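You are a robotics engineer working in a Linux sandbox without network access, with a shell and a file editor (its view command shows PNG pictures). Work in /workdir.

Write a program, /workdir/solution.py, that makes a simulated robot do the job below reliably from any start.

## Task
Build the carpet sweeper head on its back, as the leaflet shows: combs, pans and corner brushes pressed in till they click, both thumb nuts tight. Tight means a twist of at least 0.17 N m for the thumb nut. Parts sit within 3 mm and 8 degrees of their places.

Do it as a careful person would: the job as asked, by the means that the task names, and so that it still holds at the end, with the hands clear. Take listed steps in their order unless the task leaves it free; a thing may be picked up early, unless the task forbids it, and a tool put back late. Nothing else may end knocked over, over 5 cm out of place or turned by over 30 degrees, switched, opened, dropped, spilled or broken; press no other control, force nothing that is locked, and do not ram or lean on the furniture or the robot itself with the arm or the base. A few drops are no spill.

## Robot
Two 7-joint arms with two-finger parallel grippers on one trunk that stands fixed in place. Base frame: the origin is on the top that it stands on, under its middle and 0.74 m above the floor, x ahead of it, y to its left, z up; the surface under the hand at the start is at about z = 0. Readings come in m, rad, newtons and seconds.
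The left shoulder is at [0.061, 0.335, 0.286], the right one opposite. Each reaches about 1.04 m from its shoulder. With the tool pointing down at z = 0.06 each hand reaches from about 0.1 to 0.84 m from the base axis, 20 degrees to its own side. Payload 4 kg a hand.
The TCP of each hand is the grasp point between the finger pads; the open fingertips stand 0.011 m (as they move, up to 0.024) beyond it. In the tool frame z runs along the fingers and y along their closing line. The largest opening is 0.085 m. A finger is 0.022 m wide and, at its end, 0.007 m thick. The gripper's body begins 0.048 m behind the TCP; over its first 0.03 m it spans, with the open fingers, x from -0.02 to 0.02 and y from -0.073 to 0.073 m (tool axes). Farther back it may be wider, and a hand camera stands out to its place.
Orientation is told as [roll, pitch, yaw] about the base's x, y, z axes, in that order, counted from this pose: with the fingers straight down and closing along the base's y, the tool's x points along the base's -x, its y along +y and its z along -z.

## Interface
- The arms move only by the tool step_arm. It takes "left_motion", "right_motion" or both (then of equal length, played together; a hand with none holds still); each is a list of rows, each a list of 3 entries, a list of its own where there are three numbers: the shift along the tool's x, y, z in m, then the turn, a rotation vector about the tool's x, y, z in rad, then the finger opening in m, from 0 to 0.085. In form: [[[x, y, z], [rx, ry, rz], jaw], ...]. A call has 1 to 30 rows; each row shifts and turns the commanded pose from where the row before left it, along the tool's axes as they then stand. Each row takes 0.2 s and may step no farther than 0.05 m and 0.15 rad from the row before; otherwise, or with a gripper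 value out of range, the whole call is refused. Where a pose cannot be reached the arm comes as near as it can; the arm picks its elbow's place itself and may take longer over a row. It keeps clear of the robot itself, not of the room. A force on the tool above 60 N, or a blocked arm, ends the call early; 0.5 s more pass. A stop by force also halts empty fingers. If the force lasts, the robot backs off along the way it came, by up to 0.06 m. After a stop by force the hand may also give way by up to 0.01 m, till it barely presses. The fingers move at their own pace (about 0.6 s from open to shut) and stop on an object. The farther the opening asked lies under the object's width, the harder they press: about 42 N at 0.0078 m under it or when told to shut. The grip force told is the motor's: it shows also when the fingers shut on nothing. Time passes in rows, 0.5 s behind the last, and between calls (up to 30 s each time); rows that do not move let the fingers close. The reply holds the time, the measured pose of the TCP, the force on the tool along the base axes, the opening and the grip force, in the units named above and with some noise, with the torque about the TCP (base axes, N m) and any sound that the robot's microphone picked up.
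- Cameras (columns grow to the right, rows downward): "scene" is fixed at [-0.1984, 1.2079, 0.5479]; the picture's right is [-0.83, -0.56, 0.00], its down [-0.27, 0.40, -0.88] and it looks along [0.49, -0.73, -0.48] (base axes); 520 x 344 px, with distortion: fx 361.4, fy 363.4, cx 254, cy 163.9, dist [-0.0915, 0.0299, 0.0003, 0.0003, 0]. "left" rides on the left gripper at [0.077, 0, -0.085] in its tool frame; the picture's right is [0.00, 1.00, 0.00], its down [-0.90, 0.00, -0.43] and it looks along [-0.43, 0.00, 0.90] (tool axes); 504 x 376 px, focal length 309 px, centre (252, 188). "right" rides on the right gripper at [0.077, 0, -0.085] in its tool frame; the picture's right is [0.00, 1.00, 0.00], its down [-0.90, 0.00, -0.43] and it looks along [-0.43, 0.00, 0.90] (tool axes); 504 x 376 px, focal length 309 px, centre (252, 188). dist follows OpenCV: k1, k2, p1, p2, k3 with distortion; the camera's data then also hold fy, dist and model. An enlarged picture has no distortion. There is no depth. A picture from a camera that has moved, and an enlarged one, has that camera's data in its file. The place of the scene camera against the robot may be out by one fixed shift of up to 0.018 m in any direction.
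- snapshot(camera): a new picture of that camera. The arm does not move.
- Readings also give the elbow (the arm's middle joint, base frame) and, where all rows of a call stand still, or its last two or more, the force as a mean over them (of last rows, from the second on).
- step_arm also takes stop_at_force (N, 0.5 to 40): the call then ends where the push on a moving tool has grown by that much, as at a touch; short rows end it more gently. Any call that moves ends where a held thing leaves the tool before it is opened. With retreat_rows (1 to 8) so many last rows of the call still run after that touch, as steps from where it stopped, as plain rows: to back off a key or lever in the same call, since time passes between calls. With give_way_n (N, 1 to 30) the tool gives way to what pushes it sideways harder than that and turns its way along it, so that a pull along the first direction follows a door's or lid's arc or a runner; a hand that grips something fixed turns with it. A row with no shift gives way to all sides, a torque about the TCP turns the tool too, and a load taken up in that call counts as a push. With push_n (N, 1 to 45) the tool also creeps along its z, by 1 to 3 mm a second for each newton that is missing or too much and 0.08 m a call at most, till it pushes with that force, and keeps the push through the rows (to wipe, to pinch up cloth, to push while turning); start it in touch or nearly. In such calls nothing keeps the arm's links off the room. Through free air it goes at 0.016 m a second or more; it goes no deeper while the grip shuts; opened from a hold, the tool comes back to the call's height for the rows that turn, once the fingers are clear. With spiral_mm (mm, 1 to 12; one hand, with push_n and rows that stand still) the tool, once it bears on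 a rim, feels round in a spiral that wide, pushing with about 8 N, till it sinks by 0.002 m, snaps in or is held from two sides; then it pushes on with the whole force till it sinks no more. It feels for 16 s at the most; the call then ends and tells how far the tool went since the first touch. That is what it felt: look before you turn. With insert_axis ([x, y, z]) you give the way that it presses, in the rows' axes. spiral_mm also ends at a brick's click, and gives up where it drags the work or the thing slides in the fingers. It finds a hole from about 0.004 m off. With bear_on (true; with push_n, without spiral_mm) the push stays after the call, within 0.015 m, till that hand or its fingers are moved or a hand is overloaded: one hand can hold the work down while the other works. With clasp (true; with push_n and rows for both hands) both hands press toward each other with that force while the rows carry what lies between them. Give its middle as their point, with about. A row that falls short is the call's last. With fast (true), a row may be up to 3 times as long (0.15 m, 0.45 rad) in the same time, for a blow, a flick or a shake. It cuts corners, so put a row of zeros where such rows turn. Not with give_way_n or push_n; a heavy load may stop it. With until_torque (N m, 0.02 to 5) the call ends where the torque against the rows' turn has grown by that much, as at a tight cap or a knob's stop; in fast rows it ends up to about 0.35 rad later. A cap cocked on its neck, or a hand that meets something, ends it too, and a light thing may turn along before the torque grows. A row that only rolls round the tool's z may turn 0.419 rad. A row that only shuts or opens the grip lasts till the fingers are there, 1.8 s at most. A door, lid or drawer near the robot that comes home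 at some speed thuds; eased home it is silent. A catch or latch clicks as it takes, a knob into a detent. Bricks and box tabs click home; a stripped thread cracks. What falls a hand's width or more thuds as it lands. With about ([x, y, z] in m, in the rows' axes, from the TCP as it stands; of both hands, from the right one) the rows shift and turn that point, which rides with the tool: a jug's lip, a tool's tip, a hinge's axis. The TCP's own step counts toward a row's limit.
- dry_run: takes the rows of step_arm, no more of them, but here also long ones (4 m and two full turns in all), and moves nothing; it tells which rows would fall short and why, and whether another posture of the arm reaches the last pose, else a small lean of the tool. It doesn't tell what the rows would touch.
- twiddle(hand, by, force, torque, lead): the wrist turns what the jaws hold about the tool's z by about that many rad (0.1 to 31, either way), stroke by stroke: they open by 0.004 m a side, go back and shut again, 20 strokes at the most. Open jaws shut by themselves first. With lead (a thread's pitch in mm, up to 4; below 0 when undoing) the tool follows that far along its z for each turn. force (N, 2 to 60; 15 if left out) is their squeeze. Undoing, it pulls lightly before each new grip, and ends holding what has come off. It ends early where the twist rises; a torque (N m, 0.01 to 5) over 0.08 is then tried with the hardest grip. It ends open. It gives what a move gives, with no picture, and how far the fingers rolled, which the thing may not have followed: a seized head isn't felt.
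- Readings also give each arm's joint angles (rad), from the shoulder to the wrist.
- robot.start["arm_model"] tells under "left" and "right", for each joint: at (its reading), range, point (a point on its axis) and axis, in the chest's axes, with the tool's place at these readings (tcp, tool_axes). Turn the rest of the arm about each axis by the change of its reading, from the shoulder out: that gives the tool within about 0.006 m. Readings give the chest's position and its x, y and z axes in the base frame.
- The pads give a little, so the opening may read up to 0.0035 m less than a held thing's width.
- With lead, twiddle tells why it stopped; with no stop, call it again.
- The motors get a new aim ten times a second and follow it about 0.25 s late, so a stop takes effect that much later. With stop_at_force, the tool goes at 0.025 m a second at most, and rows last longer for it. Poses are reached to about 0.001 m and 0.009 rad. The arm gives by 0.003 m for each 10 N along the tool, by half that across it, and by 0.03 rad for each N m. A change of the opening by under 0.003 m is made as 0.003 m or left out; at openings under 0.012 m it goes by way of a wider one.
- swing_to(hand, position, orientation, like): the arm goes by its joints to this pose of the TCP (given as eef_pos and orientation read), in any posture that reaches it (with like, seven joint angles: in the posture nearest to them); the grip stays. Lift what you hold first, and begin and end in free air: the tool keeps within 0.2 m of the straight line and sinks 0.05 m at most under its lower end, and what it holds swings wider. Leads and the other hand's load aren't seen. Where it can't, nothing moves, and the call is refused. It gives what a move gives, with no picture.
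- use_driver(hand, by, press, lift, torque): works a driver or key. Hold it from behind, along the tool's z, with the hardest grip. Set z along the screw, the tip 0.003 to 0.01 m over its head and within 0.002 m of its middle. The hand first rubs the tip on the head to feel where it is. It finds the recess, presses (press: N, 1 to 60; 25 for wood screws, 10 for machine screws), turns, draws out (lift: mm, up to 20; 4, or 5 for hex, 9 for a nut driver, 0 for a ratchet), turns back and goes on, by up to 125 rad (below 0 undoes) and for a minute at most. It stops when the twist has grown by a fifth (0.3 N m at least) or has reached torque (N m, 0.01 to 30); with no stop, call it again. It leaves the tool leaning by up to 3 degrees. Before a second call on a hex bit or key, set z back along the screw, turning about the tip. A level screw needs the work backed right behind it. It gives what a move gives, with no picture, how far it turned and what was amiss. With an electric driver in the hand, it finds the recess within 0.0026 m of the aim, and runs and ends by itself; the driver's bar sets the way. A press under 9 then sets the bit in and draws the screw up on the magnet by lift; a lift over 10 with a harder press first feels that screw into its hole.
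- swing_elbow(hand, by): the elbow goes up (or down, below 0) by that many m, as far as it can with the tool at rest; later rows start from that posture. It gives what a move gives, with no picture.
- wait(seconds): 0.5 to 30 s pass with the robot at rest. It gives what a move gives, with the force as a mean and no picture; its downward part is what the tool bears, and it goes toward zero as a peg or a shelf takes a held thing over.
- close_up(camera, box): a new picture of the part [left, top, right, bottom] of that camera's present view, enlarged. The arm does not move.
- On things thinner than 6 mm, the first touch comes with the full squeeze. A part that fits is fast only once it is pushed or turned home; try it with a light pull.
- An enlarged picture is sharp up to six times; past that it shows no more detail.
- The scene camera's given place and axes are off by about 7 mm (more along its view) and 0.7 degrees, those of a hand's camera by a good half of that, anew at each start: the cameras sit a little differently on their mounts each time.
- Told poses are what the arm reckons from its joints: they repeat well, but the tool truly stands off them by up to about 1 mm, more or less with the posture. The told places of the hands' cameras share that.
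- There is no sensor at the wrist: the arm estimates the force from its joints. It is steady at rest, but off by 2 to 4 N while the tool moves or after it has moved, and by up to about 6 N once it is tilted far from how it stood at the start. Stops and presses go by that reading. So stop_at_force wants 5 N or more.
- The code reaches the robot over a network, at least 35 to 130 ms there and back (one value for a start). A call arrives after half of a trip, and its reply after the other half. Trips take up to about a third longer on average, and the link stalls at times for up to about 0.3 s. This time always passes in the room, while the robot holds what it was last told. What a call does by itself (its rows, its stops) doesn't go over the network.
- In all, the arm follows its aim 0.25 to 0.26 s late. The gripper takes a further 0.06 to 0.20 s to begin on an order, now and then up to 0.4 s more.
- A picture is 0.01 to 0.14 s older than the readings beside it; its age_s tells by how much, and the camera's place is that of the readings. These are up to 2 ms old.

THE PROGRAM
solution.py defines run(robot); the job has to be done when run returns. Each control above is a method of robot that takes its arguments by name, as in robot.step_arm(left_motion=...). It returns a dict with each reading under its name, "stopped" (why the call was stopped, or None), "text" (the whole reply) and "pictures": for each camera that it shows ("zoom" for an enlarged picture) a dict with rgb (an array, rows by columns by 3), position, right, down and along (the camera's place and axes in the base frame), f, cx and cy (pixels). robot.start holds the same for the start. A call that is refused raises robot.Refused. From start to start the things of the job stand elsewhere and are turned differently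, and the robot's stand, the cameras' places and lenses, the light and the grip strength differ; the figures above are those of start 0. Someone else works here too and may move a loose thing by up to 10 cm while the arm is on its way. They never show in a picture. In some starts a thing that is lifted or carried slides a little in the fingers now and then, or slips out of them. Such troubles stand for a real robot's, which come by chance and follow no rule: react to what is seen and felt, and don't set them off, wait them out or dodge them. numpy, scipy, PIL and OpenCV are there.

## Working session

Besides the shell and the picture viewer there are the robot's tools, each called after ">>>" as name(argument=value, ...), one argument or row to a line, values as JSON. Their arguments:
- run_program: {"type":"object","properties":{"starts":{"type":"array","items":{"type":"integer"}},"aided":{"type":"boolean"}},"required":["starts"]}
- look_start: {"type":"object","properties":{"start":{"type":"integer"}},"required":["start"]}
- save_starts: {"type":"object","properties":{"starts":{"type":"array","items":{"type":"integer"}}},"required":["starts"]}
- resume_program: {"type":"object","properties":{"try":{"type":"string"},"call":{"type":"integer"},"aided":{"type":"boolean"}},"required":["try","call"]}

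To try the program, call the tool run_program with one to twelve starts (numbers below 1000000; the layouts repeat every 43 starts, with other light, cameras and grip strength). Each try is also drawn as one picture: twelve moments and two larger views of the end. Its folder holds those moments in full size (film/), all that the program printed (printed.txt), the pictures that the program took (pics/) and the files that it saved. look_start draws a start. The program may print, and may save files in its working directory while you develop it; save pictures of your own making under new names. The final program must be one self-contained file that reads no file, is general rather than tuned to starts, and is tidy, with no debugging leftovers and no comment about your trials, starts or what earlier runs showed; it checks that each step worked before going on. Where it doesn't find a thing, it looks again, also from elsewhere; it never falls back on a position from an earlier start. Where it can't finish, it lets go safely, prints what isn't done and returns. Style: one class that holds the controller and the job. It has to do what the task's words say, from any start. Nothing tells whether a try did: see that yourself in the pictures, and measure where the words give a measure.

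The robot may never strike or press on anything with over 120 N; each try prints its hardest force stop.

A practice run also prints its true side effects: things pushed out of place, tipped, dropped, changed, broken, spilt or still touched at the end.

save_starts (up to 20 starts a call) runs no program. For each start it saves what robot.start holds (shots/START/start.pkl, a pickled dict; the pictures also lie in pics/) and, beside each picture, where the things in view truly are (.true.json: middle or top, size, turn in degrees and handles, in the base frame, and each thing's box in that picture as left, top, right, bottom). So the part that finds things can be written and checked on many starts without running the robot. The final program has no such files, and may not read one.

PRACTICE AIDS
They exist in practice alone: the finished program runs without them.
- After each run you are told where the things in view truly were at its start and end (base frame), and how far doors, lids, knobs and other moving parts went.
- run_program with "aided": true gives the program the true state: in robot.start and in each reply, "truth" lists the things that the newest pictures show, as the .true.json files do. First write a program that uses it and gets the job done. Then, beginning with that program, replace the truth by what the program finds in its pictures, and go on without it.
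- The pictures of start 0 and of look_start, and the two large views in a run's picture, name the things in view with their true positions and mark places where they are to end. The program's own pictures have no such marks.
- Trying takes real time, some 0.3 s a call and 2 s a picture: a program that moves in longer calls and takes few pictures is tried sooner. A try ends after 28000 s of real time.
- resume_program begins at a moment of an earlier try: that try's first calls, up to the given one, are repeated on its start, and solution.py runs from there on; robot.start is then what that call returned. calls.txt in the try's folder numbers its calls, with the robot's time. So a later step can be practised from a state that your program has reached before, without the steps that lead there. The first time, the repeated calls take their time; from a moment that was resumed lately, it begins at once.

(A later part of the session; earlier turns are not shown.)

>>> run_program(
  starts=[16,1,20,35],
)

```text
start 16: the program ran to its end; ended at 215 s after 125 calls; force stops 0; side effects: sweeper pan1 is still touched; picture: runs/010_start16/film.png
truly, at the start (base frame, m): sweeper housing middle [0.297, 0.142, 0.03], turned 99.0 degrees; brush roller middle [0.176, 0.483, 0.028], turned -107.0 degrees; wheel guard middle [0.39, -0.085, 0.004], turned -90.0 degrees; brush roller middle [0.245, 0.462, 0.028], turned -107.0 degrees; wheel guard middle [0.329, -0.201, 0.004], turned 176.0 degrees; sweeper wheel middle [0.213, -0.074, 0.03], turned -106.0 degrees; sweeper wheel middle [0.199, -0.124, 0.03], turned -106.0 degrees; sweeper wheel middle [0.185, -0.174, 0.03], turned -106.0 degrees; sweeper wheel middle [0.17, -0.224, 0.03], turned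 -106.0 degrees; brush comb middle [0.461, 0.266, 0.019], turned -91.0 degrees; dust pan middle [0.375, 0.417, 0.02], turned -93.0 degrees; thumb nut middle [0.307, -0.334, 0.005], turned -67.0 degrees; brush comb middle [0.459, 0.073, 0.019], turned -89.0 degrees; dust pan middle [0.49, 0.457, 0.02], turned 107.0 degrees; thumb nut middle [0.437, -0.25, 0.005], turned -63.0 degrees; corner brush middle [0.456, -0.149, 0.01], turned -17.0 degrees
truly, at the end (base frame, m): sweeper housing middle [0.297, 0.141, 0.03], turned 99.0 degrees; brush roller middle [0.176, 0.483, 0.028], turned -107.0 degrees; wheel guard middle [0.39, -0.085, 0.004], turned -90.0 degrees; brush roller middle [0.245, 0.462, 0.028], turned -107.0 degrees; wheel guard middle [0.329, -0.201, 0.004], turned 176.0 degrees; sweeper wheel middle [0.213, -0.074, 0.03], turned -106.0 degrees; sweeper wheel middle [0.199, -0.124, 0.03], turned -106.0 degrees; sweeper wheel middle [0.185, -0.174, 0.03], turned -106.0 degrees; sweeper wheel middle [0.17, -0.224, 0.03], turned -106.0 degrees; brush comb middle [0.344, 0.148, 0.023], turned -81.0 degrees; dust pan middle [0.375, 0.417, 0.02], turned -93.0 degrees; thumb nut middle [0.307, -0.334, 0.005], turned -67.0 degrees; brush comb middle [0.251, 0.134, 0.023], turned -81.0 degrees; dust pan middle [0.374, 0.153, 0.063], turned 99.0 degrees; thumb nut middle [0.437, -0.25, 0.005], turned -63.0 degrees; corner brush middle [0.456, -0.149, 0.01], turned -17.0 degrees
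er(plans[i][j].hand, open_seats[j]) else None
                            ~~~~~~~~~~~~^^^^^^^^^^^^^^^^^^^^^^^^^^^^^^^^^
  File "solution.py", line 1127, in deliver
    return self.insert(hand, seat, inv(self.housing.frame) @ frame)
           ~~~~~~~~~~~^^^^^^^^^^^^^^^^^^^^^^^^^^^^^^^^^^^^^^^^^^^^^
  File "solution.py", line 1191, in insert
    raise Trouble("blocked")
<run_path>.Trouble: blocked

 real 225

start 1: the program ran to its end; ended at 223 s after 132 calls; force stops 0; side effects: sweeper pan0 is still touched; picture: runs/010_start1/film.png
truly, at the start (base frame, m): sweeper housing middle [0.268, 0.157, 0.03], turned 90.0 degrees; brush roller middle [0.157, 0.439, 0.028], turned -86.0 degrees; wheel guard middle [0.56, -0.195, 0.004], turned 1.0 degrees; brush roller middle [0.229, 0.443, 0.028], turned -86.0 degrees; wheel guard middle [0.332, -0.173, 0.004], turned 6.0 degrees; sweeper wheel middle [0.249, -0.031, 0.03], turned -93.0 degrees; sweeper wheel middle [0.246, -0.083, 0.03], turned -93.0 degrees; sweeper wheel middle [0.244, -0.135, 0.03], turned -93.0 degrees; sweeper wheel middle [0.24, -0.187, 0.03], turned -93.0 degrees; brush comb middle [0.439, 0.291, 0.019], turned -76.0 degrees; dust pan middle [0.34, 0.427, 0.02], turned -99.0 degrees; thumb nut middle [0.473, -0.397, 0.005], turned -67.0 degrees; brush comb middle [0.439, 0.037, 0.005], turned -113.0 degrees; dust pan middle [0.522, 0.492, 0.02], turned -157.0 degrees; thumb nut middle [0.462, -0.276, 0.005], turned -84.0 degrees; corner brush middle [0.327, -0.051, 0.01], turned 74.0 degrees
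truly, at the end (base frame, m): sweeper housing middle [0.267, 0.157, 0.03], turned 90.0 degrees; brush roller middle [0.157, 0.439, 0.028], turned -86.0 degrees; wheel guard middle [0.56, -0.195, 0.004], turned 1.0 degrees; brush roller middle [0.229, 0.443, 0.028], turned -86.0 degrees; wheel guard middle [0.332, -0.173, 0.004], turned 6.0 degrees; sweeper wheel middle [0.249, -0.031, 0.03], turned -93.0 degrees; sweeper wheel middle [0.246, -0.083, 0.03], turned -93.0 degrees; sweeper wheel middle [0.244, -0.135, 0.03], turned -93.0 degrees; sweeper wheel middle [0.24, -0.187, 0.03], turned -93.0 degrees; brush comb middle [0.314, 0.157, 0.023], turned -90.0 degrees; dust pan middle [0.346, 0.157, 0.063], turned -90.0 degrees; brush comb middle [0.22, 0.157, 0.023], turned 90.0 degrees; dust pan middle [0.522, 0.492, 0.02], turned -157.0 degrees; corner brush middle [0.327, -0.051, 0.01], turned 74.0 degrees; sweeper leaflet middle [0.609, 0.15, 0.133], turned -90.0 degrees; wheel holder middle [0.245, -0.109, 0.017], turned -93.0 degrees
er(plans[i][j].hand, open_seats[j]) else None
                            ~~~~~~~~~~~~^^^^^^^^^^^^^^^^^^^^^^^^^^^^^^^^^
  File "solution.py", line 1127, in deliver
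    return self.insert(hand, seat, inv(self.housing.frame) @ frame)
           ~~~~~~~~~~~^^^^^^^^^^^^^^^^^^^^^^^^^^^^^^^^^^^^^^^^^^^^^
  File "solution.py", line 1191, in insert
    raise Trouble("blocked")
<run_path>.Trouble: blocked

 real 236

start 20: the program ran to its end; ended at 219 s after 133 calls; force stops 0; side effects: sweeper pan0 is still touched; picture: runs/010_start20/film.png
truly, at the start (base frame, m): sweeper housing middle [0.312, 0.125, 0.03], turned -90.0 degrees; brush roller middle [0.174, 0.496, 0.028], turned -124.0 degrees; wheel guard middle [0.418, -0.155, 0.004], turned -5.0 degrees; brush roller middle [0.234, 0.456, 0.028], turned -124.0 degrees; wheel guard middle [0.518, -0.151, 0.004], turned 175.0 degrees; sweeper wheel middle [0.286, -0.097, 0.03], turned -85.0 degrees; sweeper wheel middle [0.291, -0.149, 0.03], turned -85.0 degrees; sweeper wheel middle [0.295, -0.201, 0.03], turned -85.0 degrees; sweeper wheel middle [0.298, -0.253, 0.03], turned -85.0 degrees; brush comb middle [0.471, 0.31, 0.019], turned -86.0 degrees; dust pan middle [0.528, 0.563, 0.02], turned -168.0 degrees; thumb nut middle [0.385, -0.288, 0.005], turned 33.0 degrees; brush comb middle [0.465, 0.049, 0.019], turned -95.0 degrees; dust pan middle [0.461, 0.488, 0.02], turned -2.0 degrees; thumb nut middle [0.215, -0.316, 0.005], turned -163.0 degrees; corner brush middle [0.173, 0.074, 0.01], turned 131.0 degrees
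truly, at the end (base frame, m): sweeper housing middle [0.312, 0.124, 0.03], turned -90.0 degrees; brush roller middle [0.174, 0.496, 0.028], turned -124.0 degrees; brush roller middle [0.234, 0.456, 0.028], turned -124.0 degrees; dust pan middle [0.389, 0.124, 0.063], turned 90.0 degrees; thumb nut middle [0.385, -0.288, 0.005], turned 33.0 degrees; brush comb middle [0.265, 0.123, 0.023], turned -90.0 degrees; dust pan middle [0.461, 0.488, 0.02], turned -2.0 degrees; sweeper leaflet middle [0.6, 0.164, 0.133], turned -89.0 degrees; hand wash carton middle [0.333, -0.745, 0.05], turned -90.0 degrees; floor cleaner carton middle [0.333, -0.655, 0.05], turned -90.0 degrees; roller holder middle [0.204, 0.476, 0.016], turned -124.0 degrees; blue hose coupling middle [0.189, -0.61, 0.009], turned -90.0 degrees; bleach carton middle [0.333, -0.565, 0.05], turned -90.0 degrees; blue hose coupling middle [0.189, -0.53, 0.009], turned -90.0 degrees
er(plans[i][j].hand, open_seats[j]) else None
                            ~~~~~~~~~~~~^^^^^^^^^^^^^^^^^^^^^^^^^^^^^^^^^
  File "solution.py", line 1127, in deliver
    return self.insert(hand, seat, inv(self.housing.frame) @ frame)
           ~~~~~~~~~~~^^^^^^^^^^^^^^^^^^^^^^^^^^^^^^^^^^^^^^^^^^^^^
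  File "solution.py", line 1191, in insert
    raise Trouble("blocked")
<run_path>.Trouble: blocked

 real 231

start 35: the program ran to its end; ended at 102 s after 47 calls; force stops 0; side effects: none; picture: runs/010_start35/film.png
truly, at the start (base frame, m): sweeper housing middle [0.308, 0.207, 0.03], turned -87.0 degrees; brush roller middle [0.218, 0.519, 0.028], turned -72.0 degrees; wheel guard middle [0.396, -0.052, 0.004], turned -86.0 degrees; brush roller middle [0.287, 0.541, 0.028], turned -72.0 degrees; wheel guard middle [0.15, -0.197, 0.004], turned -13.0 degrees; sweeper wheel middle [0.239, -0.035, 0.03], turned -82.0 degrees; sweeper wheel middle [0.247, -0.086, 0.03], turned -82.0 degrees; sweeper wheel middle [0.254, -0.138, 0.03], turned -82.0 degrees; sweeper wheel middle [0.26, -0.19, 0.03], turned -82.0 degrees; brush comb middle [0.474, 0.336, 0.019], turned -87.0 degrees; dust pan middle [0.389, 0.471, 0.02], turned -87.0 degrees; thumb nut middle [0.445, -0.151, 0.005], turned 61.0 degrees; brush comb middle [0.472, 0.116, 0.019], turned -77.0 degrees; dust pan middle [0.556, 0.49, 0.02], turned 5.0 degrees; thumb nut middle [0.391, -0.132, 0.005], turned -131.0 degrees; corner brush middle [0.559, -0.275, 0.01], turned -45.0 degrees
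truly, at the end (base frame, m): sweeper housing middle [0.308, 0.207, 0.03], turned -87.0 degrees; brush roller middle [0.218, 0.519, 0.028], turned -72.0 degrees; wheel guard middle [0.396, -0.052, 0.004], turned -86.0 degrees; brush roller middle [0.287, 0.541, 0.028], turned -72.0 degrees; wheel guard middle [0.15, -0.197, 0.004], turned -13.0 degrees; sweeper wheel middle [0.239, -0.035, 0.03], turned -82.0 degrees; sweeper wheel middle [0.247, -0.086, 0.03], turned -82.0 degrees; sweeper wheel middle [0.254, -0.138, 0.03], turned -82.0 degrees; sweeper wheel middle [0.26, -0.19, 0.03], turned -82.0 degrees; brush comb middle [0.474, 0.336, 0.019], turned -87.0 degrees; dust pan middle [0.389, 0.471, 0.02], turned -87.0 degrees; thumb nut middle [0.445, -0.151, 0.005], turned 61.0 degrees; brush comb middle [0.49, 0.125, 0.005], turned -88.0 degrees; dust pan middle [0.556, 0.49, 0.02], turned 5.0 degrees; thumb nut middle [0.391, -0.132, 0.005], turned -131.0 degrees; corner brush middle [0.559, -0.275, 0.01], turned -45.0 degrees
d, self.aloft(hand, goal(entry[0] + 0.005)))
    ~~~~~~~~~~~^^^^^^^^^^^^^^^^^^^^^^^^^^^^^^^^^^^^^^^^^^^^^^^^
  File "solution.py", line 949, in travel
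    return self.go(hand, *path, goal, rest=1)
           ~~~~~~~^^^^^^^^^^^^^^^^^^^^^^^^^^^
  File "solution.py", line 896, in go
    raise Trouble(f"the {hand} hand was stopped on its way")
<run_path>.Trouble: the right hand was stopped on its way

 real 109
```

```bash
cd /workdir; ls; ls runs | tail -20; wc -l src/*.py dev/*.py
```

```text
dev
pics
runs
shots
solution.py
src
start0
v
002_start1
004_start0
005_start1
006_start1
007_start14
007_start24
007_start26
007_start3
007_start37
007_start7
008_start1
008_start16
009_start16
010_start1
010_start16
010_start20
010_start35
  176 src/1_geom.py
   90 src/2_models.py
  195 src/3_vision.py
  152 src/4_finding.py
  233 src/5_planning.py
  407 src/6_builder.py
   80 dev/base.py
    6 dev/build.py
   10 dev/ed.py
   53 dev/hook.py
   17 dev/layouts.py
   22 dev/lib.py
   14 dev/m_f.py
   15 dev/m_g.py
   21 dev/m_h.py
   37 dev/m_p.py
   29 dev/m_q.py
   90 dev/meas.py
   13 dev/mont.py
   14 dev/show.py
    8 dev/t_b.py
   29 dev/t_find.py
   12 dev/t_mask.py
   21 dev/t_plan.py
    9 dev/t_plan2.py
   18 dev/x_servo.py
 1771 total
```

```bash
cd /workdir; cat src/1_geom.py src/2_models.py
```

```text
"""Build a carpet sweeper head with two arms, in the order of its leaflet.

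Every thing is modelled by boxes and cylinders. It is found by its colour and measured by
fitting the model's edges to a hand camera's picture. A held part and its seat are measured
in the same picture, so that the errors of camera and arm drop out. Lengths are in metres,
those of the models in millimetres; a pose is a 4 x 4 matrix.
"""
from functools import lru_cache
from itertools import product
from types import SimpleNamespace as Record

import cv2
import numpy as np
from numpy.linalg import inv, norm
from scipy.optimize import linear_sum_assignment
from scipy.spatial import cKDTree
from scipy.spatial.transform import Rotation

MM = 0.001
PI = np.pi
BOTH = (-1, 1)
HANDS = ("left", "right")
OTHER = {"left": "right", "right": "left"}
SIDE = {"left": 1, "right": -1}


# ---------------------------------------------------------------- poses

def pose(position=(0, 0, 0), turn=(0, 0, 0)):
    result = np.eye(4)
    result[:3, :3] = cv2.Rodrigues(np.array(turn, float))[0]
    result[:3, 3] = position
    return result


def shift(x=0.0, y=0.0, z=0.0):
    return pose((x, y, z))


def spin(x=0.0, y=0.0, z=0.0):
    return pose(turn=(x, y, z))


def apply(frame, points):
    return np.asarray(points) @ frame[:3, :3].T + frame[:3, 3]


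def turn_of(frame):
    return Rotation.from_matrix(frame[:3, :3]).as_rotvec()


def wrap(angle):
    return (angle + PI) % (2 * PI) - PI


def gap(a, b):
    """Distance between two poses as seen from above."""
    return norm(a[:2, 3] - b[:2, 3])


DOWN = spin(x=PI)
READING_ZERO = spin(y=PI)
NOMINAL_MOUNT = shift(0.0768, 0, -0.0846) @ spin(y=-0.445) @ spin(z=PI / 2)


# ---------------------------------------------------------------- solids

def box(x0, x1, y0, y1, z0, z1, round_about=-1):
    return [min(x0, x1), min(y0, y1), min(z0, z1), max(x0, x1), max(y0, y1), max(z0, z1), round_about]


def post(x, y, radius, z0, z1):
    return box(x - radius, x + radius, y - radius, y + radius, z0, z1, 2)


def axle(radius, x0, x1):
    return box(x0, x1, -radius, radius, -radius, radius, 0)


def solid(blocks):
    """The union of boxes and cylinders."""
    blocks = np.array(blocks, float)
    low, high, axis = blocks[:, :3] * MM, blocks[:, 3:6] * MM, blocks[:, 6].astype(int)
    return Record(middle=(low + high) / 2, half=(high - low) / 2, axis=axis, low=low.min(0), high=high.max(0),
                  radial=(axis[:, None] >= 0) & (np.arange(3) != axis[:, None]),
                  radius=norm(np.maximum(-low.min(0), high.max(0))))


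def distance(shape, points):
    """Signed distance from each point to the solid."""
    offset = np.abs(points[:, None] - shape.middle)
    beyond = offset - shape.half
    is_round = shape.axis >= 0
    if is_round.any():
        radial = shape.radial[is_round]
        rim = norm(offset[:, is_round] * radial, axis=2) - (shape.half[is_round] * radial).max(1)
        end = (beyond[:, is_round] * ~radial).sum(2)
        beyond[:, is_round] = np.stack([rim, end, np.full_like(rim, -1)], 2)
    return (norm(np.maximum(beyond, 0), axis=2) + np.minimum(beyond.max(2), 0)).min(1)


def crosses(shape, points, eye, grow=-0.05 * MM, behind=False):
    """Whether the solid lies between each point and the eye (or, with behind, anywhere on that line)."""
    half = shape.half + grow
    start = (points[:, None] - shape.middle) / half
    way = (eye - points)[:, None] / half + 1e-9
    a = (way * way * shape.radial).sum(2) + 1e-12
    b = (start * way * shape.radial).sum(2)
    square = b * b - a * ((start * start * shape.radial).sum(2) - 1)
    root = np.sqrt(np.maximum(square, 0))
    enter = np.maximum((-start / way - 1 / np.abs(way)).max(2), (-b - root) / a)
    leave = np.minimum((-start / way + 1 / np.abs(way)).min(2), (-b + root) / a)
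    return ((square > 0) & (leave > enter) & (behind | (leave > 0))).any(1)


def spaced(length, step):
    """Evenly spread values within -1..1, about a step apart on that length."""
    count = max(1, round(length / step))
    return (2 * np.arange(count) + 1) / count - 1


def modelled(blocks, step, holes=(), tinted=None):
    """A solid with samples of its convex edges, and of the inside of its first (tinted) blocks."""
    shape, unit, rows = solid(blocks), np.eye(3), []
    shape.step = step * MM
    for middle, half, axis in zip(shape.middle, shape.half, shape.axis):
        for k in range(3) if axis < 0 else [axis]:
            along, a, b = unit[k], unit[(k + 1) % 3], unit[(k + 2) % 3]
            if axis < 0:
                rows += [(middle + half * (t * along + i * a + j * b), along, a, b)
                         for t in spaced(2 * half[k], shape.step) for i in BOTH for j in BOTH]
                continue
            for angle in PI * spaced(max(2 * PI * half @ a, 10 * shape.step), shape.step):
                out = np.cos(angle) * a + np.sin(angle) * b
                rows += [(middle + half * (out + i * along), np.cross(along, out), out, along) for i in BOTH]
    points, tangents, a, b = np.array(rows).transpose(1, 0, 2)
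    filled = sum(distance(shape, points + 0.15 * MM * (i * a + j * b)) < 0 for i in BOTH for j in BOTH)
    shape.points, shape.tangents = points[filled == 1], tangents[filled == 1]
    for radius, z in holes:
        angle = PI * spaced(24, 1)
        out = np.c_[np.cos(angle), np.sin(angle), 0 * angle]
        shape.points = np.r_[shape.points, (radius * out + [0, 0, z]) * MM]
        shape.tangents = np.r_[shape.tangents, np.cross([0, 0, 1], out)]
    cloud = np.random.default_rng(0).uniform(shape.low, shape.high, (3000, 3))
    shape.filling = cloud[distance(solid(blocks[:tinted]), cloud) < -0.6 * MM][:80]
    return shape


def edges_seen(shape, eye):
    """Points and tangents of the edges and cylinder flanks that show from the eye."""
    points, tangents = [shape.points], [shape.tangents]
    for middle, half, axis, radial in zip(shape.middle, shape.half, shape.axis, shape.radial):
        towards, radius = (eye - middle) * radial, (half * radial).max()
        if axis < 0 or norm(towards) < 1.2 * radius:
            continue
        along, cosine = np.eye(3)[axis], radius / norm(towards)
        line = middle + cosine ** 2 * towards + np.outer(spaced(2 * half[axis], shape.step), half * along)
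        aside = cosine * np.sqrt(1 - cosine ** 2) * np.cross(along, towards)
        points += [line + aside, line - aside]
        tangents += [np.tile(along, (2 * len(line), 1))]
    points, tangents = np.vstack(points), np.vstack(tangents)
    shown = ~crosses(shape, points, eye)
    return points[shown], tangents[shown]


def skin(shape, step):
    """Points on the surface of a solid, for clearance checks."""
    found = []
    for middle, half, radial in zip(shape.middle, shape.half, shape.radial):
        grid = np.stack(np.meshgrid(*[np.linspace(-1, 1, 2 + int(2 * h / step)) for h in half]), -1).reshape(-1, 3)
        grid = grid[np.abs(grid).max(1) == 1]
        grid /= np.where(radial, np.maximum(1, norm(grid * radial, axis=1))[:, None], 1)
        found.append(middle + half * grid)
    return np.vstack(found)


# ---------------------------------------------------------------- the kit

def housing_shape():
    blocks = [box(-118, 118, -98, 98, 0, 4)]
    for s in BOTH:
        blocks += [box(-118, 118, s * 94.85, s * 98, 0, 43.9), box(s * 114.8, s * 118, -98, 98, 0, 43.9),
                   box(-88, 88, s * 37.5, s * 39.5, 1, 8.8), box(-88, 88, s * 54.5, s * 56.5, 1, 8.8),
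                   box(s * 86, s * 90.5, -96, 96, 1, 37), box(s * 109.85, s * 116, -96, 96, 1, 37),
                   post(s * 100.2, 0, 7, 1, 44), post(s * 100.2, 0, 3, 1, 59.5),
                   box(-114, 114, s * 97, s * 100.7, 17, 26.2),
                   box(s * 86, s * 90.5, -18.6, 18.6, 1, 44), box(s * 109.85, s * 116, -48.1, 48.1, 1, 44)]
        for t in BOTH:
            blocks += [box(s * 86, s * 90.5, t * 26.4, t * 48.1, 1, 44), box(s * 86, s * 90.5, t * 55.9, t * 96, 1, 44),
                       box(s * 109.85, s * 116, t * 55.9, t * 96, 1, 44), box(s * 116, s * 130, t * 69, t * 91, 0, 40),
                       post(s * 135, t * 80, 14.85, 0, 44), post(s * 135, t * 80, 2.3, 1, 53.3)]
    return modelled(blocks, 3)


def rack_shape():
    blocks = [box(-95, 95, -25, 25, 0, 4.5)]
    for x in RACK_SLOTS:
        for s in BOTH:
            blocks += [box(x + s * 10.1, x + s * 15.2, y0, y1, 1, top)
                       for y0, y1, top in ((-12, 12, 27), (-12, -4, 34), (4, 12, 34))]
    return modelled(blocks, 3, tinted=1)


def cradle_shape():
    blocks = [box(-92, 92, -54.6, 54.6, 0, 4.5)]
    for s in BOTH:
        blocks += [box(s * 86, s * 92, y0, y1, 1, top)
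                   for y0, y1, top in ((-54.6, 54.6, 25), (-54.6, -40, 32), (-32, 32, 32), (40, 54.6, 32))]
    return modelled(blocks, 3)


RACK_SLOTS = (-78, -26, 26, 78)
SHAPES = {
    "housing": housing_shape(),
    "rack": rack_shape(),
    "cradle": cradle_shape(),
    "comb": modelled([box(-84.9, 84.9, -6.95, 6.95, 0.2, 3.8), box(-70, 70, -1.5, 1.5, 1, 37.7)], 2),
    "pan": modelled([box(-85.4, 85.4, -18.4, 18.4, 0.5, 2), box(-3, 3, -15.3, 15.3, 1, 39.8)]
                    + [box(-85.4, 85.4, s * 16.5, s * 18.4, 0.5, 32) for s in BOTH]
                    + [box(s * 83.5, s * 85.4, -18.4, 18.4, 0.5, 32) for s in BOTH], 2.5),
    "wheel": modelled([axle(23.2, -4.5, 4.5), axle(21.7, -6, 6), axle(16.5, -6.25, 6.25), axle(4.5, -9, 9),
                       axle(3, -13.2, 13.2)], 1.5, tinted=2),
    "roller": modelled([axle(20.5, -64.5, -16.4), axle(20.5, 16.4, 64.5), axle(8.6, -78.2, 78.2),
                        axle(4.9, -85.1, 85.1), axle(3, -89.2, 89.2)], 2, tinted=2),
    "guard": modelled([box(-14.45, 14.45, -27.4, 27.4, 0.2, 7.8)]
                      + [box(s * 9.75, s * 14.45, -82.85, 82.85, 0.2, 7.8) for s in BOTH]
                      + [box(-14.45, 14.45, s * 76.7, s * 82.85, 0.2, 7.8) for s in BOTH], 2,
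                      holes=((3.55, 7.9), (3.55, 0.1))),
    "nut": modelled([post(0, 0, 12.15, 0, 10.5)], 1, holes=((3.2, 10.5), (3.2, 0))),
    "brush": modelled([post(0, 0, 13.9, 0.3, 9.8), post(0, 0, 12.5, 1, 11)], 1),
}
BULKS = dict(SHAPES, brush=solid([post(0, 0, 13.9, 0, 19)]),
             leaflet=solid([box(-93 + 8.7 * k, 97, -210, 210, 0, 13.3 * (k + 1)) for k in range(20)]),
             robot=solid([post(0, 0, 50, 0, 55), post(0, 0, 25, 0, 120), box(-100, 78, -28, 28, 105, 135),
                          post(-60, 0, 42, 105, 145), box(-60, 15, -18, 18, 120, 300), box(-260, -30, -18, 18, 250, 900),
                          post(60, 330, 47, 0, 340), post(60, -330, 47, 0, 340)]))
SKINS = {kind: skin(BULKS[kind], 0.005) for kind in SHAPES}


def fingertip(opening):
    """How far the fingertips stand beyond the TCP; they move on an arc."""
    return np.sqrt(0.0575 ** 2 - (opening / 2 - 0.0057) ** 2) - 0.0332


@lru_cache(maxsize=None)
def gripper(opening_mm):
    """The hand at that opening: what hides things from its camera, and its surface in three degrees of detail."""
    y, tip = opening_mm / 2, fingertip(opening_mm * MM) / MM
    fingers, links = [], []
    for s in BOTH:
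        fingers += [box(-11, 11, s * y, s * (y + 7.5), tip - 37.5, tip),
                    box(-7, 7, s * (y + 7), s * (y + 12), tip - 37.5, tip - 6)]
        links += [box(-14, 14, s * y, s * (y + 18), tip - 52, tip - 36),
                  box(-20, 20, s * y, s * (y + 32), tip - 62, tip - 43),
                  box(-20, 20, 0, s * (y / 2 + 52), -100, tip - 60)]
    body = [post(0, 0, 47, -330, -85), box(35, 104, -16, 16, -118, -76), box(-62, -35, -18, 18, -110, -66),
            box(30, 88, -46, 46, -165, -125)]
    return Record(shape=solid(fingers + links), fingers=skin(solid(fingers), 0.005),
                  links=skin(solid(links), 0.014), body=skin(solid(body), 0.03))


OPEN_PADS = modelled([block for s in BOTH for block in (
    box(-10.95, 11, s * 42.85, s * 49.55, -26.8, 7.8), box(0, 11.2, s * 44.27, s * 49.55, -25.8, 6.8),
    box(-8.5, 8.5, s * 42.85, s * 49.55, 0, 10.8))], 1.2)
```

```bash
cd /workdir; cat src/3_vision.py src/4_finding.py
```

```text
# ---------------------------------------------------------------- pictures

def make_view(picture, tool, mount, opening):
    image = cv2.GaussianBlur(picture["rgb"].astype(np.float32), (0, 0), 0.7)
    return Record(image=image, tool=tool, camera=tool @ mount, f=picture["f"], masks={},
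                  centre=np.array([picture["cx"], picture["cy"]]) - 0.5,
                  hand=(gripper(round(opening / MM)).shape, tool))


def project(view, points):
    local = (points - view.camera[:3, 3]) @ view.camera[:3, :3]
    return local[..., :2] / np.maximum(local[..., 2:], 0.01) * view.f + view.centre


def rays(view, pixels):
    flat = (pixels - view.centre) / view.f
    return np.c_[flat, np.ones(len(flat))] @ view.camera[:3, :3].T


def on_level(view, pixels, z):
    """Where the pixels' rays meet the level z."""
    way, eye = rays(view, pixels), view.camera[:3, 3]
    return eye + way * ((z - eye[2]) / np.minimum(way[:, 2:], -0.05))


def in_frame(view, pixels, border=3):
    return ((pixels > border) & (pixels < np.array(view.image.shape[1::-1]) - 1 - border)).all(-1)


def sample(image, pixels, outside=None):
    border = cv2.BORDER_REPLICATE if outside is None else cv2.BORDER_CONSTANT
    return cv2.remap(image, np.clip(pixels, -9, 9999).astype(np.float32), None, cv2.INTER_LINEAR,
                     borderMode=border, borderValue=outside or 0)


def covered(view, points, blockers, grow=1.2 * MM):
    """Whether each point is hidden by one of the (shape, pose) pairs."""
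    hidden = np.zeros(len(points), bool)
    for shape, frame in blockers:
        back = inv(frame)
        hidden |= crosses(shape, apply(back, points), apply(back, view.camera[:3, 3]), grow)
    return hidden


def colour_mask(view, colour):
    """1 where the picture has that colour, 0 where it has not, and NaN behind the fingers."""
    if not view.masks:
        image = view.image
        light = image.max(2)
        plain = (light - image.min(2) < 0.3 * light) & (light > 0.7 * np.percentile(light, 70))
        grey = np.median(image[plain], axis=0) if plain.sum() > 500 else np.full(3, 140.0)
        hue, strength, value = cv2.split(cv2.cvtColor((image / grey).astype(np.float32), cv2.COLOR_RGB2HSV))
        vivid = strength * value > 0.05
        around = cv2.morphologyEx(cv2.blur(value, (3, 3)), cv2.MORPH_CLOSE, patch(view, 0.045))
        speckle = np.sqrt(np.abs(cv2.cornerMinEigenVal(value, 5))) > 0.028 * (cv2.blur(value, (5, 5)) + 0.05)
        speckle = cv2.morphologyEx(np.uint8(speckle & (strength < 0.45)), cv2.MORPH_OPEN, patch(view, 0.014))
        green = (hue > 75) & (hue < 170) & (strength > 0.17) & (strength * value > 0.035)
        rows, columns = light.shape
        grid = np.mgrid[2:rows:4, 2:columns:4][::-1].transpose(1, 2, 0)
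        fingers = covered(view, view.camera[:3, 3] + rays(view, grid.reshape(-1, 2)), [view.hand])
        fingers = cv2.resize(fingers.reshape(grid.shape[:2]).astype(np.float32), (columns, rows)) > 0.2
        masks = {
            "red": vivid & ((hue < 14) | (hue > 340)) & (strength > 0.38),
            "yellow": vivid & (hue > 36) & (hue < 68) & (strength > np.clip(1.5 - value, 0.16, 0.55)),
            "wood": vivid & (hue > 15) & (hue < 43) & (strength > 0.27),
            "brown": (hue > 8) & (hue < 42) & (strength > 0.25) & (value < 0.75),
            "green": green,
            "tufted": cv2.morphologyEx(green | speckle, cv2.MORPH_CLOSE, patch(view, 0.008)),
            "blue": vivid & (hue > 195) & (hue < 235) & (strength > 0.38),
            "dark": (value < 0.62 * around) & (strength * value < 0.13),
            "inked": (strength > 0.3) | (value < 0.6 * around),
            "bare": (strength < 0.22) & (value > 0.7 * around),
            "grey": strength < 0.22}
        view.masks = {name: np.where(fingers, np.nan, mask).astype(np.float32) for name, mask in masks.items()}
    return view.masks[colour]


def patch(view, width):
    """A square of pixels that is about that wide on the table."""
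    size = max(3, int(width * view.f / view.camera[2, 3]) | 1)
    return np.ones((size, size), np.uint8)


def search(score, spread, count=1000, rounds=4):
    """Random search around zero that narrows down on the best trials; score(trials, fineness)."""
    random = np.random.default_rng(1)
    best = np.zeros((1, len(spread)))
    for k in range(rounds):
        noise = random.normal(size=(count, len(spread))) * spread * (0.6 * 0.45 ** k if k else 1.2)
        trials = np.r_[best, best[random.integers(len(best), size=count)] + noise]
        scores = score(trials, 0.5 ** k)
        best = trials[np.argsort(-scores)[:max(3, 24 >> k)]]
    return best[0], scores.max()


def edge_model(shape, frame, view, about, blockers, outline):
    """The model's visible edge points in the picture: pixels, normals, their change with the pose, px per m."""
    eye = apply(inv(frame), view.camera[:3, 3])
    points, tangents = edges_seen(shape, eye)
    world = apply(frame, points)
    keep = in_frame(view, project(view, world))
    keep[keep] = ~covered(view, world[keep], blockers)
    points, tangents, world = points[keep], tangents[keep], world[keep]
    across = np.cross(tangents, points - eye)
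    across /= norm(across, axis=1, keepdims=True) + 1e-12
    if outline:
        ahead, back = (crosses(shape, points + s * 0.7 * MM * across, eye, behind=True) for s in (1, -1))
        world, across = world[ahead != back], (across * np.where(ahead, -1, 1)[:, None])[ahead != back]
    across = across @ frame[:3, :3].T
    normals = (across @ view.camera[:3, :3])[:, :2]
    length = norm(normals, axis=1, keepdims=True) + 1e-9
    scale = view.f / ((world - view.camera[:3, 3]) @ view.camera[:3, 2:3]) / length
    local = across @ about[:3, :3]
    slopes = np.c_[local, np.cross(apply(inv(about), world), local)] * scale
    return project(view, world), normals / length, slopes, scale[:, 0]


def edge_profiles(image, pixels, normals, offsets):
    """Contrast across each edge point at these offsets; in a mask, the fall from inside to outside."""
    step = offsets[1] - offsets[0]
    line = np.r_[offsets[0] - step, offsets, offsets[-1] + step]
    spots = pixels[:, None] + line[:, None] * normals[:, None]
    along = (normals[:, ::-1] * [1, -1])[:, None]
    values = sum(sample(image, spots + k * along) for k in (-1.7, 0, 1.7)) / 3
    fall = values[:, :-2] - values[:, 2:]
    return norm(fall, axis=2) if image.ndim == 3 else 60 * np.maximum(np.nan_to_num(fall), 0)


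def align(shape, frame, view, spread, about=None, blockers=None, mask=None):
    """Fit a model's edges to a picture, or its outline to a mask.

    spread is the doubt about the pose: three shifts and three turns in the frame about.
    Gives the fitted pose and the share of the model's edge points that lie on an edge.
    """
    about = pose(frame[:3, 3]) if about is None else about
    blockers = [view.hand] if blockers is None else blockers
    image = view.image if mask is None else cv2.GaussianBlur(mask, (3, 3), 0.8)
    spread, change, share = np.array(spread, float), np.zeros(6), 0.0

    def moved():
        return about @ pose(change[:3], change[3:]) @ inv(about) @ frame

    for doubt in (1.0, 0.25, 0.0):
        pixels, normals, slopes, scale = edge_model(shape, moved(), view, about, blockers, mask is not None)
        if len(pixels) < 15:
            return frame, 0.0
        wander = norm(slopes * spread * doubt, axis=1)
        if np.percentile(wander, 90) > 1:
            some = slice(None, None, 1 + len(pixels) // 500)
            change += best_overlay(image, pixels[some], normals[some], slopes[some], spread, doubt, change)
        if doubt < 1:
            change, share = snap_to_edges(image, pixels, normals, slopes, scale, spread, change)
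    return moved(), share


def best_overlay(image, pixels, normals, slopes, spread, doubt, change):
    """The change of pose that lays the most edge points on contrast."""
    wander = np.percentile(norm(slopes * spread * doubt, axis=1), 90)
    step = max(1.0, wander / 20)
    count = int(3 * wander / step) + 4
    contrast = edge_profiles(image, pixels, normals, step * np.arange(-count, count + 1))
    contrast = (contrast / (contrast + 25)).astype(np.float32)
    starts = np.arange(len(pixels)) * (2 * count + 1)

    def score(trials, fineness):
        width = int(0.3 * wander * fineness / step) | 1
        table = cv2.blur(cv2.dilate(contrast, np.ones((1, width), np.uint8)), (width, 1))
        table[:, [0, -1]] = 0
        index = np.clip(trials @ slopes.T / step + count + 0.5, 0, 2 * count).astype(int)
        return table.ravel()[index + starts].mean(1) - 0.003 * (((change + trials) / spread) ** 2).sum(1)

    return search(score, spread * doubt)[0]


def snap_to_edges(image, pixels, normals, slopes, scale, spread, start):
    """Robust least squares on the nearest strong edges."""
    offsets, rows = np.arange(-7, 7.1, 0.5), np.arange(len(pixels))
    contrast = edge_profiles(image, pixels, normals, offsets)
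    left, middle, right = contrast[:, :-2], contrast[:, 1:-1], contrast[:, 2:]
    peaks = np.sqrt(middle) * ((middle >= left) & (middle >= right) & (middle > 3))
    places = offsets[1:-1] + 0.25 * (right - left) / np.maximum(2 * middle - left - right, 1e-3)
    tolerance = np.maximum(0.7, 0.3 * MM * scale)
    change = start.copy()
    for slack in (3, 2, 1.5, 1, 1, 1):
        expected = slopes @ (change - start)
        pick = (peaks * np.exp(-((offsets[1:-1] - expected[:, None]) / (2 * slack * tolerance[:, None])) ** 2)).argmax(1)
        strength = peaks[rows, pick] ** 2
        miss = np.where(strength > 0, places[rows, pick] - expected, 0)
        weight = strength / (strength + 10) / (1 + (miss / (slack * tolerance)) ** 2) / tolerance ** 2
        weight *= min(1, 150 / len(pixels))
        change += np.linalg.solve((slopes.T * weight) @ slopes + np.diag(spread ** -2),
                                  slopes.T @ (weight * miss) - change / spread ** 2)
    return change, np.mean((strength > 5) & (np.abs(miss) < 1.5 * tolerance))


# ---------------------------------------------------------------- finding things

COLOURS = {"housing": "red", "rack": "wood", "cradle": "wood", "comb": "yellow", "pan": "blue", "wheel": "grey",
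           "roller": "wood", "guard": "dark", "nut": "yellow", "brush": "tufted"}
TILTS = {"comb": (0, 1.728), "pan": (0, PI / 2, PI), "brush": (0, PI / 2, PI), "nut": (0, PI / 2)}
ON_TABLE = (0.004, 0.004, 0.0005, 0.003, 0.003, 0.03)


def resting(kind, tilt=0.0):
    """The pose of a thing that rests on the table at the origin, tipped about its x."""
    points = apply(spin(x=tilt), SKINS[kind])
    low, high = points.min(0), points.max(0)
    return shift(0, -(low[1] + high[1]) / 2, -low[2]) @ spin(x=tilt)


def contents(kind, frame):
    """Kind and pose of the parts that a full holder bears."""
    if kind == "rack":
        return [("wheel", frame @ shift(x * MM, 0, 0.030)) for x in RACK_SLOTS]
    return [("roller", frame @ shift(0, s * 0.036, 0.028)) for s in BOTH if kind == "cradle"]


def placed(trials, points):
    """The points, turned and shifted on the table by each trial (x, y, yaw)."""
    flat = (points[:, 0] + 1j * points[:, 1]) * np.exp(1j * trials[:, 2:]) + trials[:, :1] + 1j * trials[:, 1:2]
    return np.stack([flat.real, flat.imag, np.broadcast_to(points[:, 2], flat.shape)], -1)


def coverage(views, colour, points):
    """For each set of points, the share of their sightings that show the colour."""
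    total = count = 0
    for view in views:
        values = sample(colour_mask(view, colour), project(view, points), outside=np.nan)
        total, count = total + np.nansum(values, -1), count + np.isfinite(values).sum(-1)
    return total / np.maximum(count, 0.8 * points.shape[-2])


def best_place(views, colour, inside, outside, trials, spread):
    """Near the best of the trials, the place where the inside points show the colour and the outside ones don't."""
    def score(some):
        return coverage(views, colour, placed(some, inside)) - 0.7 * coverage(views, colour, placed(some, outside))

    start = trials[score(trials).argmax()]
    change, best = search(lambda some, _: score(start + some), np.array(spread), count=200)
    x, y, yaw = start + change
    return pose((x, y, 0), (0, 0, yaw)), best


@lru_cache(maxsize=None)
def probes(kind, tilt):
    """Points within a resting thing, and points on the table around it."""
    rest, shape = resting(kind, tilt), SHAPES[kind]
    reach = shape.radius + 0.02
    ground = np.random.default_rng(0).uniform((-reach, -reach, 0), (reach, reach, 0), (4000, 3))
    outline = apply(rest, SKINS[kind])[:, :2]
    away = cKDTree(outline).query(ground[:, :2])[0]
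    return apply(rest, shape.filling), ground[(away > 0.004) & (away < 0.011)][:60]


def shown_share(view, kind, frame):
    points = apply(frame, SHAPES[kind].filling)
    return np.isfinite(sample(colour_mask(view, COLOURS[kind]), project(view, points)[None], outside=np.nan)).mean()


def sightings(kind, views, tilts, others, near=None, within=0.0):
    """Things of a kind that rest on the table beside the others, the likeliest first.

    With near, only those within that distance of this pose.
    """
    shape, colour, random, found = SHAPES[kind], COLOURS[kind], np.random.default_rng(2), []
    size = np.sort(shape.high - shape.low)
    for view in views:
        mask = cv2.morphologyEx(np.uint8(colour_mask(view, colour) == 1), cv2.MORPH_CLOSE,
                                patch(view, 0.018 if kind == "rack" else 0.004))
        count, labels, stats, _ = cv2.connectedComponentsWithStats(mask)
        areas = stats[:, cv2.CC_STAT_AREA] * (view.camera[2, 3] / view.f) ** 2 / (size[1] * size[2])
        for label in np.flatnonzero((areas > 0.08) & (areas < 12) & (np.arange(count) > 0)):
            pixels = random.permutation(np.argwhere(labels == label)[:, ::-1])[:500]
            spots = on_level(view, pixels, size[0] / 2)
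            spots = spots[~covered(view, spots, bulks(others), grow=0.002)]
            if near is not None:
                spots = spots[norm(spots[:, :2] - near[:2, 3], axis=1) < within + shape.radius]
            for _ in range(3):
                spots = spots[~covered(view, spots, bulks(found), grow=0.006)]
                if areas[label] * len(spots) < (0.2 if areas[label] > 0.5 else 0.06) * len(pixels):
                    break
                thing = max((fit for tilt in tilts for fit in fit_blob(kind, views, tilt, spots, random)),
                            key=lambda fit: fit.quality, default=None)
                if thing is None or thing.quality < 0.3:
                    break
                found.append(thing)
    found = [thing for thing in found if near is None or gap(thing.frame, near) < within]
    found.sort(key=lambda thing: -thing.quality)
    return [a for k, a in enumerate(found) if not any(overlap(a, b) for b in found[:k])]


def overlap(a, b):
    points = apply(inv(b.frame) @ a.frame, SHAPES[a.kind].filling)
    return np.mean(distance(BULKS[b.kind], points) < 0.004) > 0.15


def bulks(things):
    return [(BULKS[thing.kind], thing.frame) for thing in things]


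def fit_blob(kind, views, tilt, spots, random):
    """Lay a resting thing over the spots of a coloured blob; a tipped one both ways round."""
    shape, colour = SHAPES[kind], COLOURS[kind]
    shares = [in_frame(view, project(view, spots)).mean() for view in views]
    views = [views[k] for k in np.argsort(shares)[::-1][:3] if shares[k] > 0]
    trials = np.c_[spots[random.integers(len(spots), size=700), :2], random.uniform(-PI, PI, 700)]
    place, score = best_place(views, colour, *probes(kind, tilt), trials, (0.15 * shape.radius,) * 2 + (0.12,))
    for turn in [0, PI] if 0 < tilt < PI else [0]:
        if score > 0.4:
            frame = place @ spin(z=turn) @ resting(kind, tilt)
            view = max(views, key=lambda view: shown_share(view, kind, frame))
            blockers = [view.hand] + [(SHAPES[part], at) for part, at in contents(kind, frame)]
            frame, quality = measure(kind, frame, view, 2.5, blockers)
            yield Record(kind=kind, frame=frame, quality=quality * likeness(kind, frame, views))


def measure(kind, frame, view, doubt, blockers):
    """Fit a resting thing, first to its colour's outline and then to its edges; gives pose and share of edges."""
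    shape = SHAPES[kind]
    spread = np.multiply(ON_TABLE, (doubt, doubt, 1, 1, 1, doubt))
    frame, outline = align(shape, frame, view, spread, blockers=blockers, mask=colour_mask(view, COLOURS[kind]))
    frame, edges = align(shape, frame, view, np.multiply(ON_TABLE, 0.5), blockers=blockers)
    return frame, (outline + edges) / 2


def likeness(kind, frame, views):
    """How well the colours within a thing's outline bear it out, from 0 to 1."""
    filling = apply(frame, SHAPES[kind].filling)[None]
    share = coverage(views, COLOURS[kind], filling)[0]
    if kind == "brush":
        share *= min(1, 0.6 + 4 * max(coverage([view], "green", filling)[0] for view in views))
    return share


def find_leaflet(views, housing):
    """The leaflet stands behind the housing; its nine red drawings give its place."""
    def face(across, up):
        return np.array([(-0.097 + 0.55 * u, a, 0.835 * u) for a in across for u in up])

    drawings = face([y + d for y in (-0.135, 0, 0.135) for d in (-0.025, 0, 0.025)],
                    [u + d for u in (0.047, 0.122, 0.214) for d in (-0.008, 0.008)])
    margins = np.r_[face((-0.205, -0.069, 0.069, 0.205), np.linspace(0.01, 0.26, 8)),
                    face(np.linspace(-0.2, 0.2, 9), (0.003, 0.085, 0.17, 0.27))]
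    trials = np.random.default_rng(3).uniform(-1, 1, (3000, 3)) * (0.15, 0.15, 0.5) + (*housing[:2, 3], 0) + (0.31, 0, 0)
    return best_place(views, "inked", drawings, margins, trials, (0.02, 0.02, 0.08))
```

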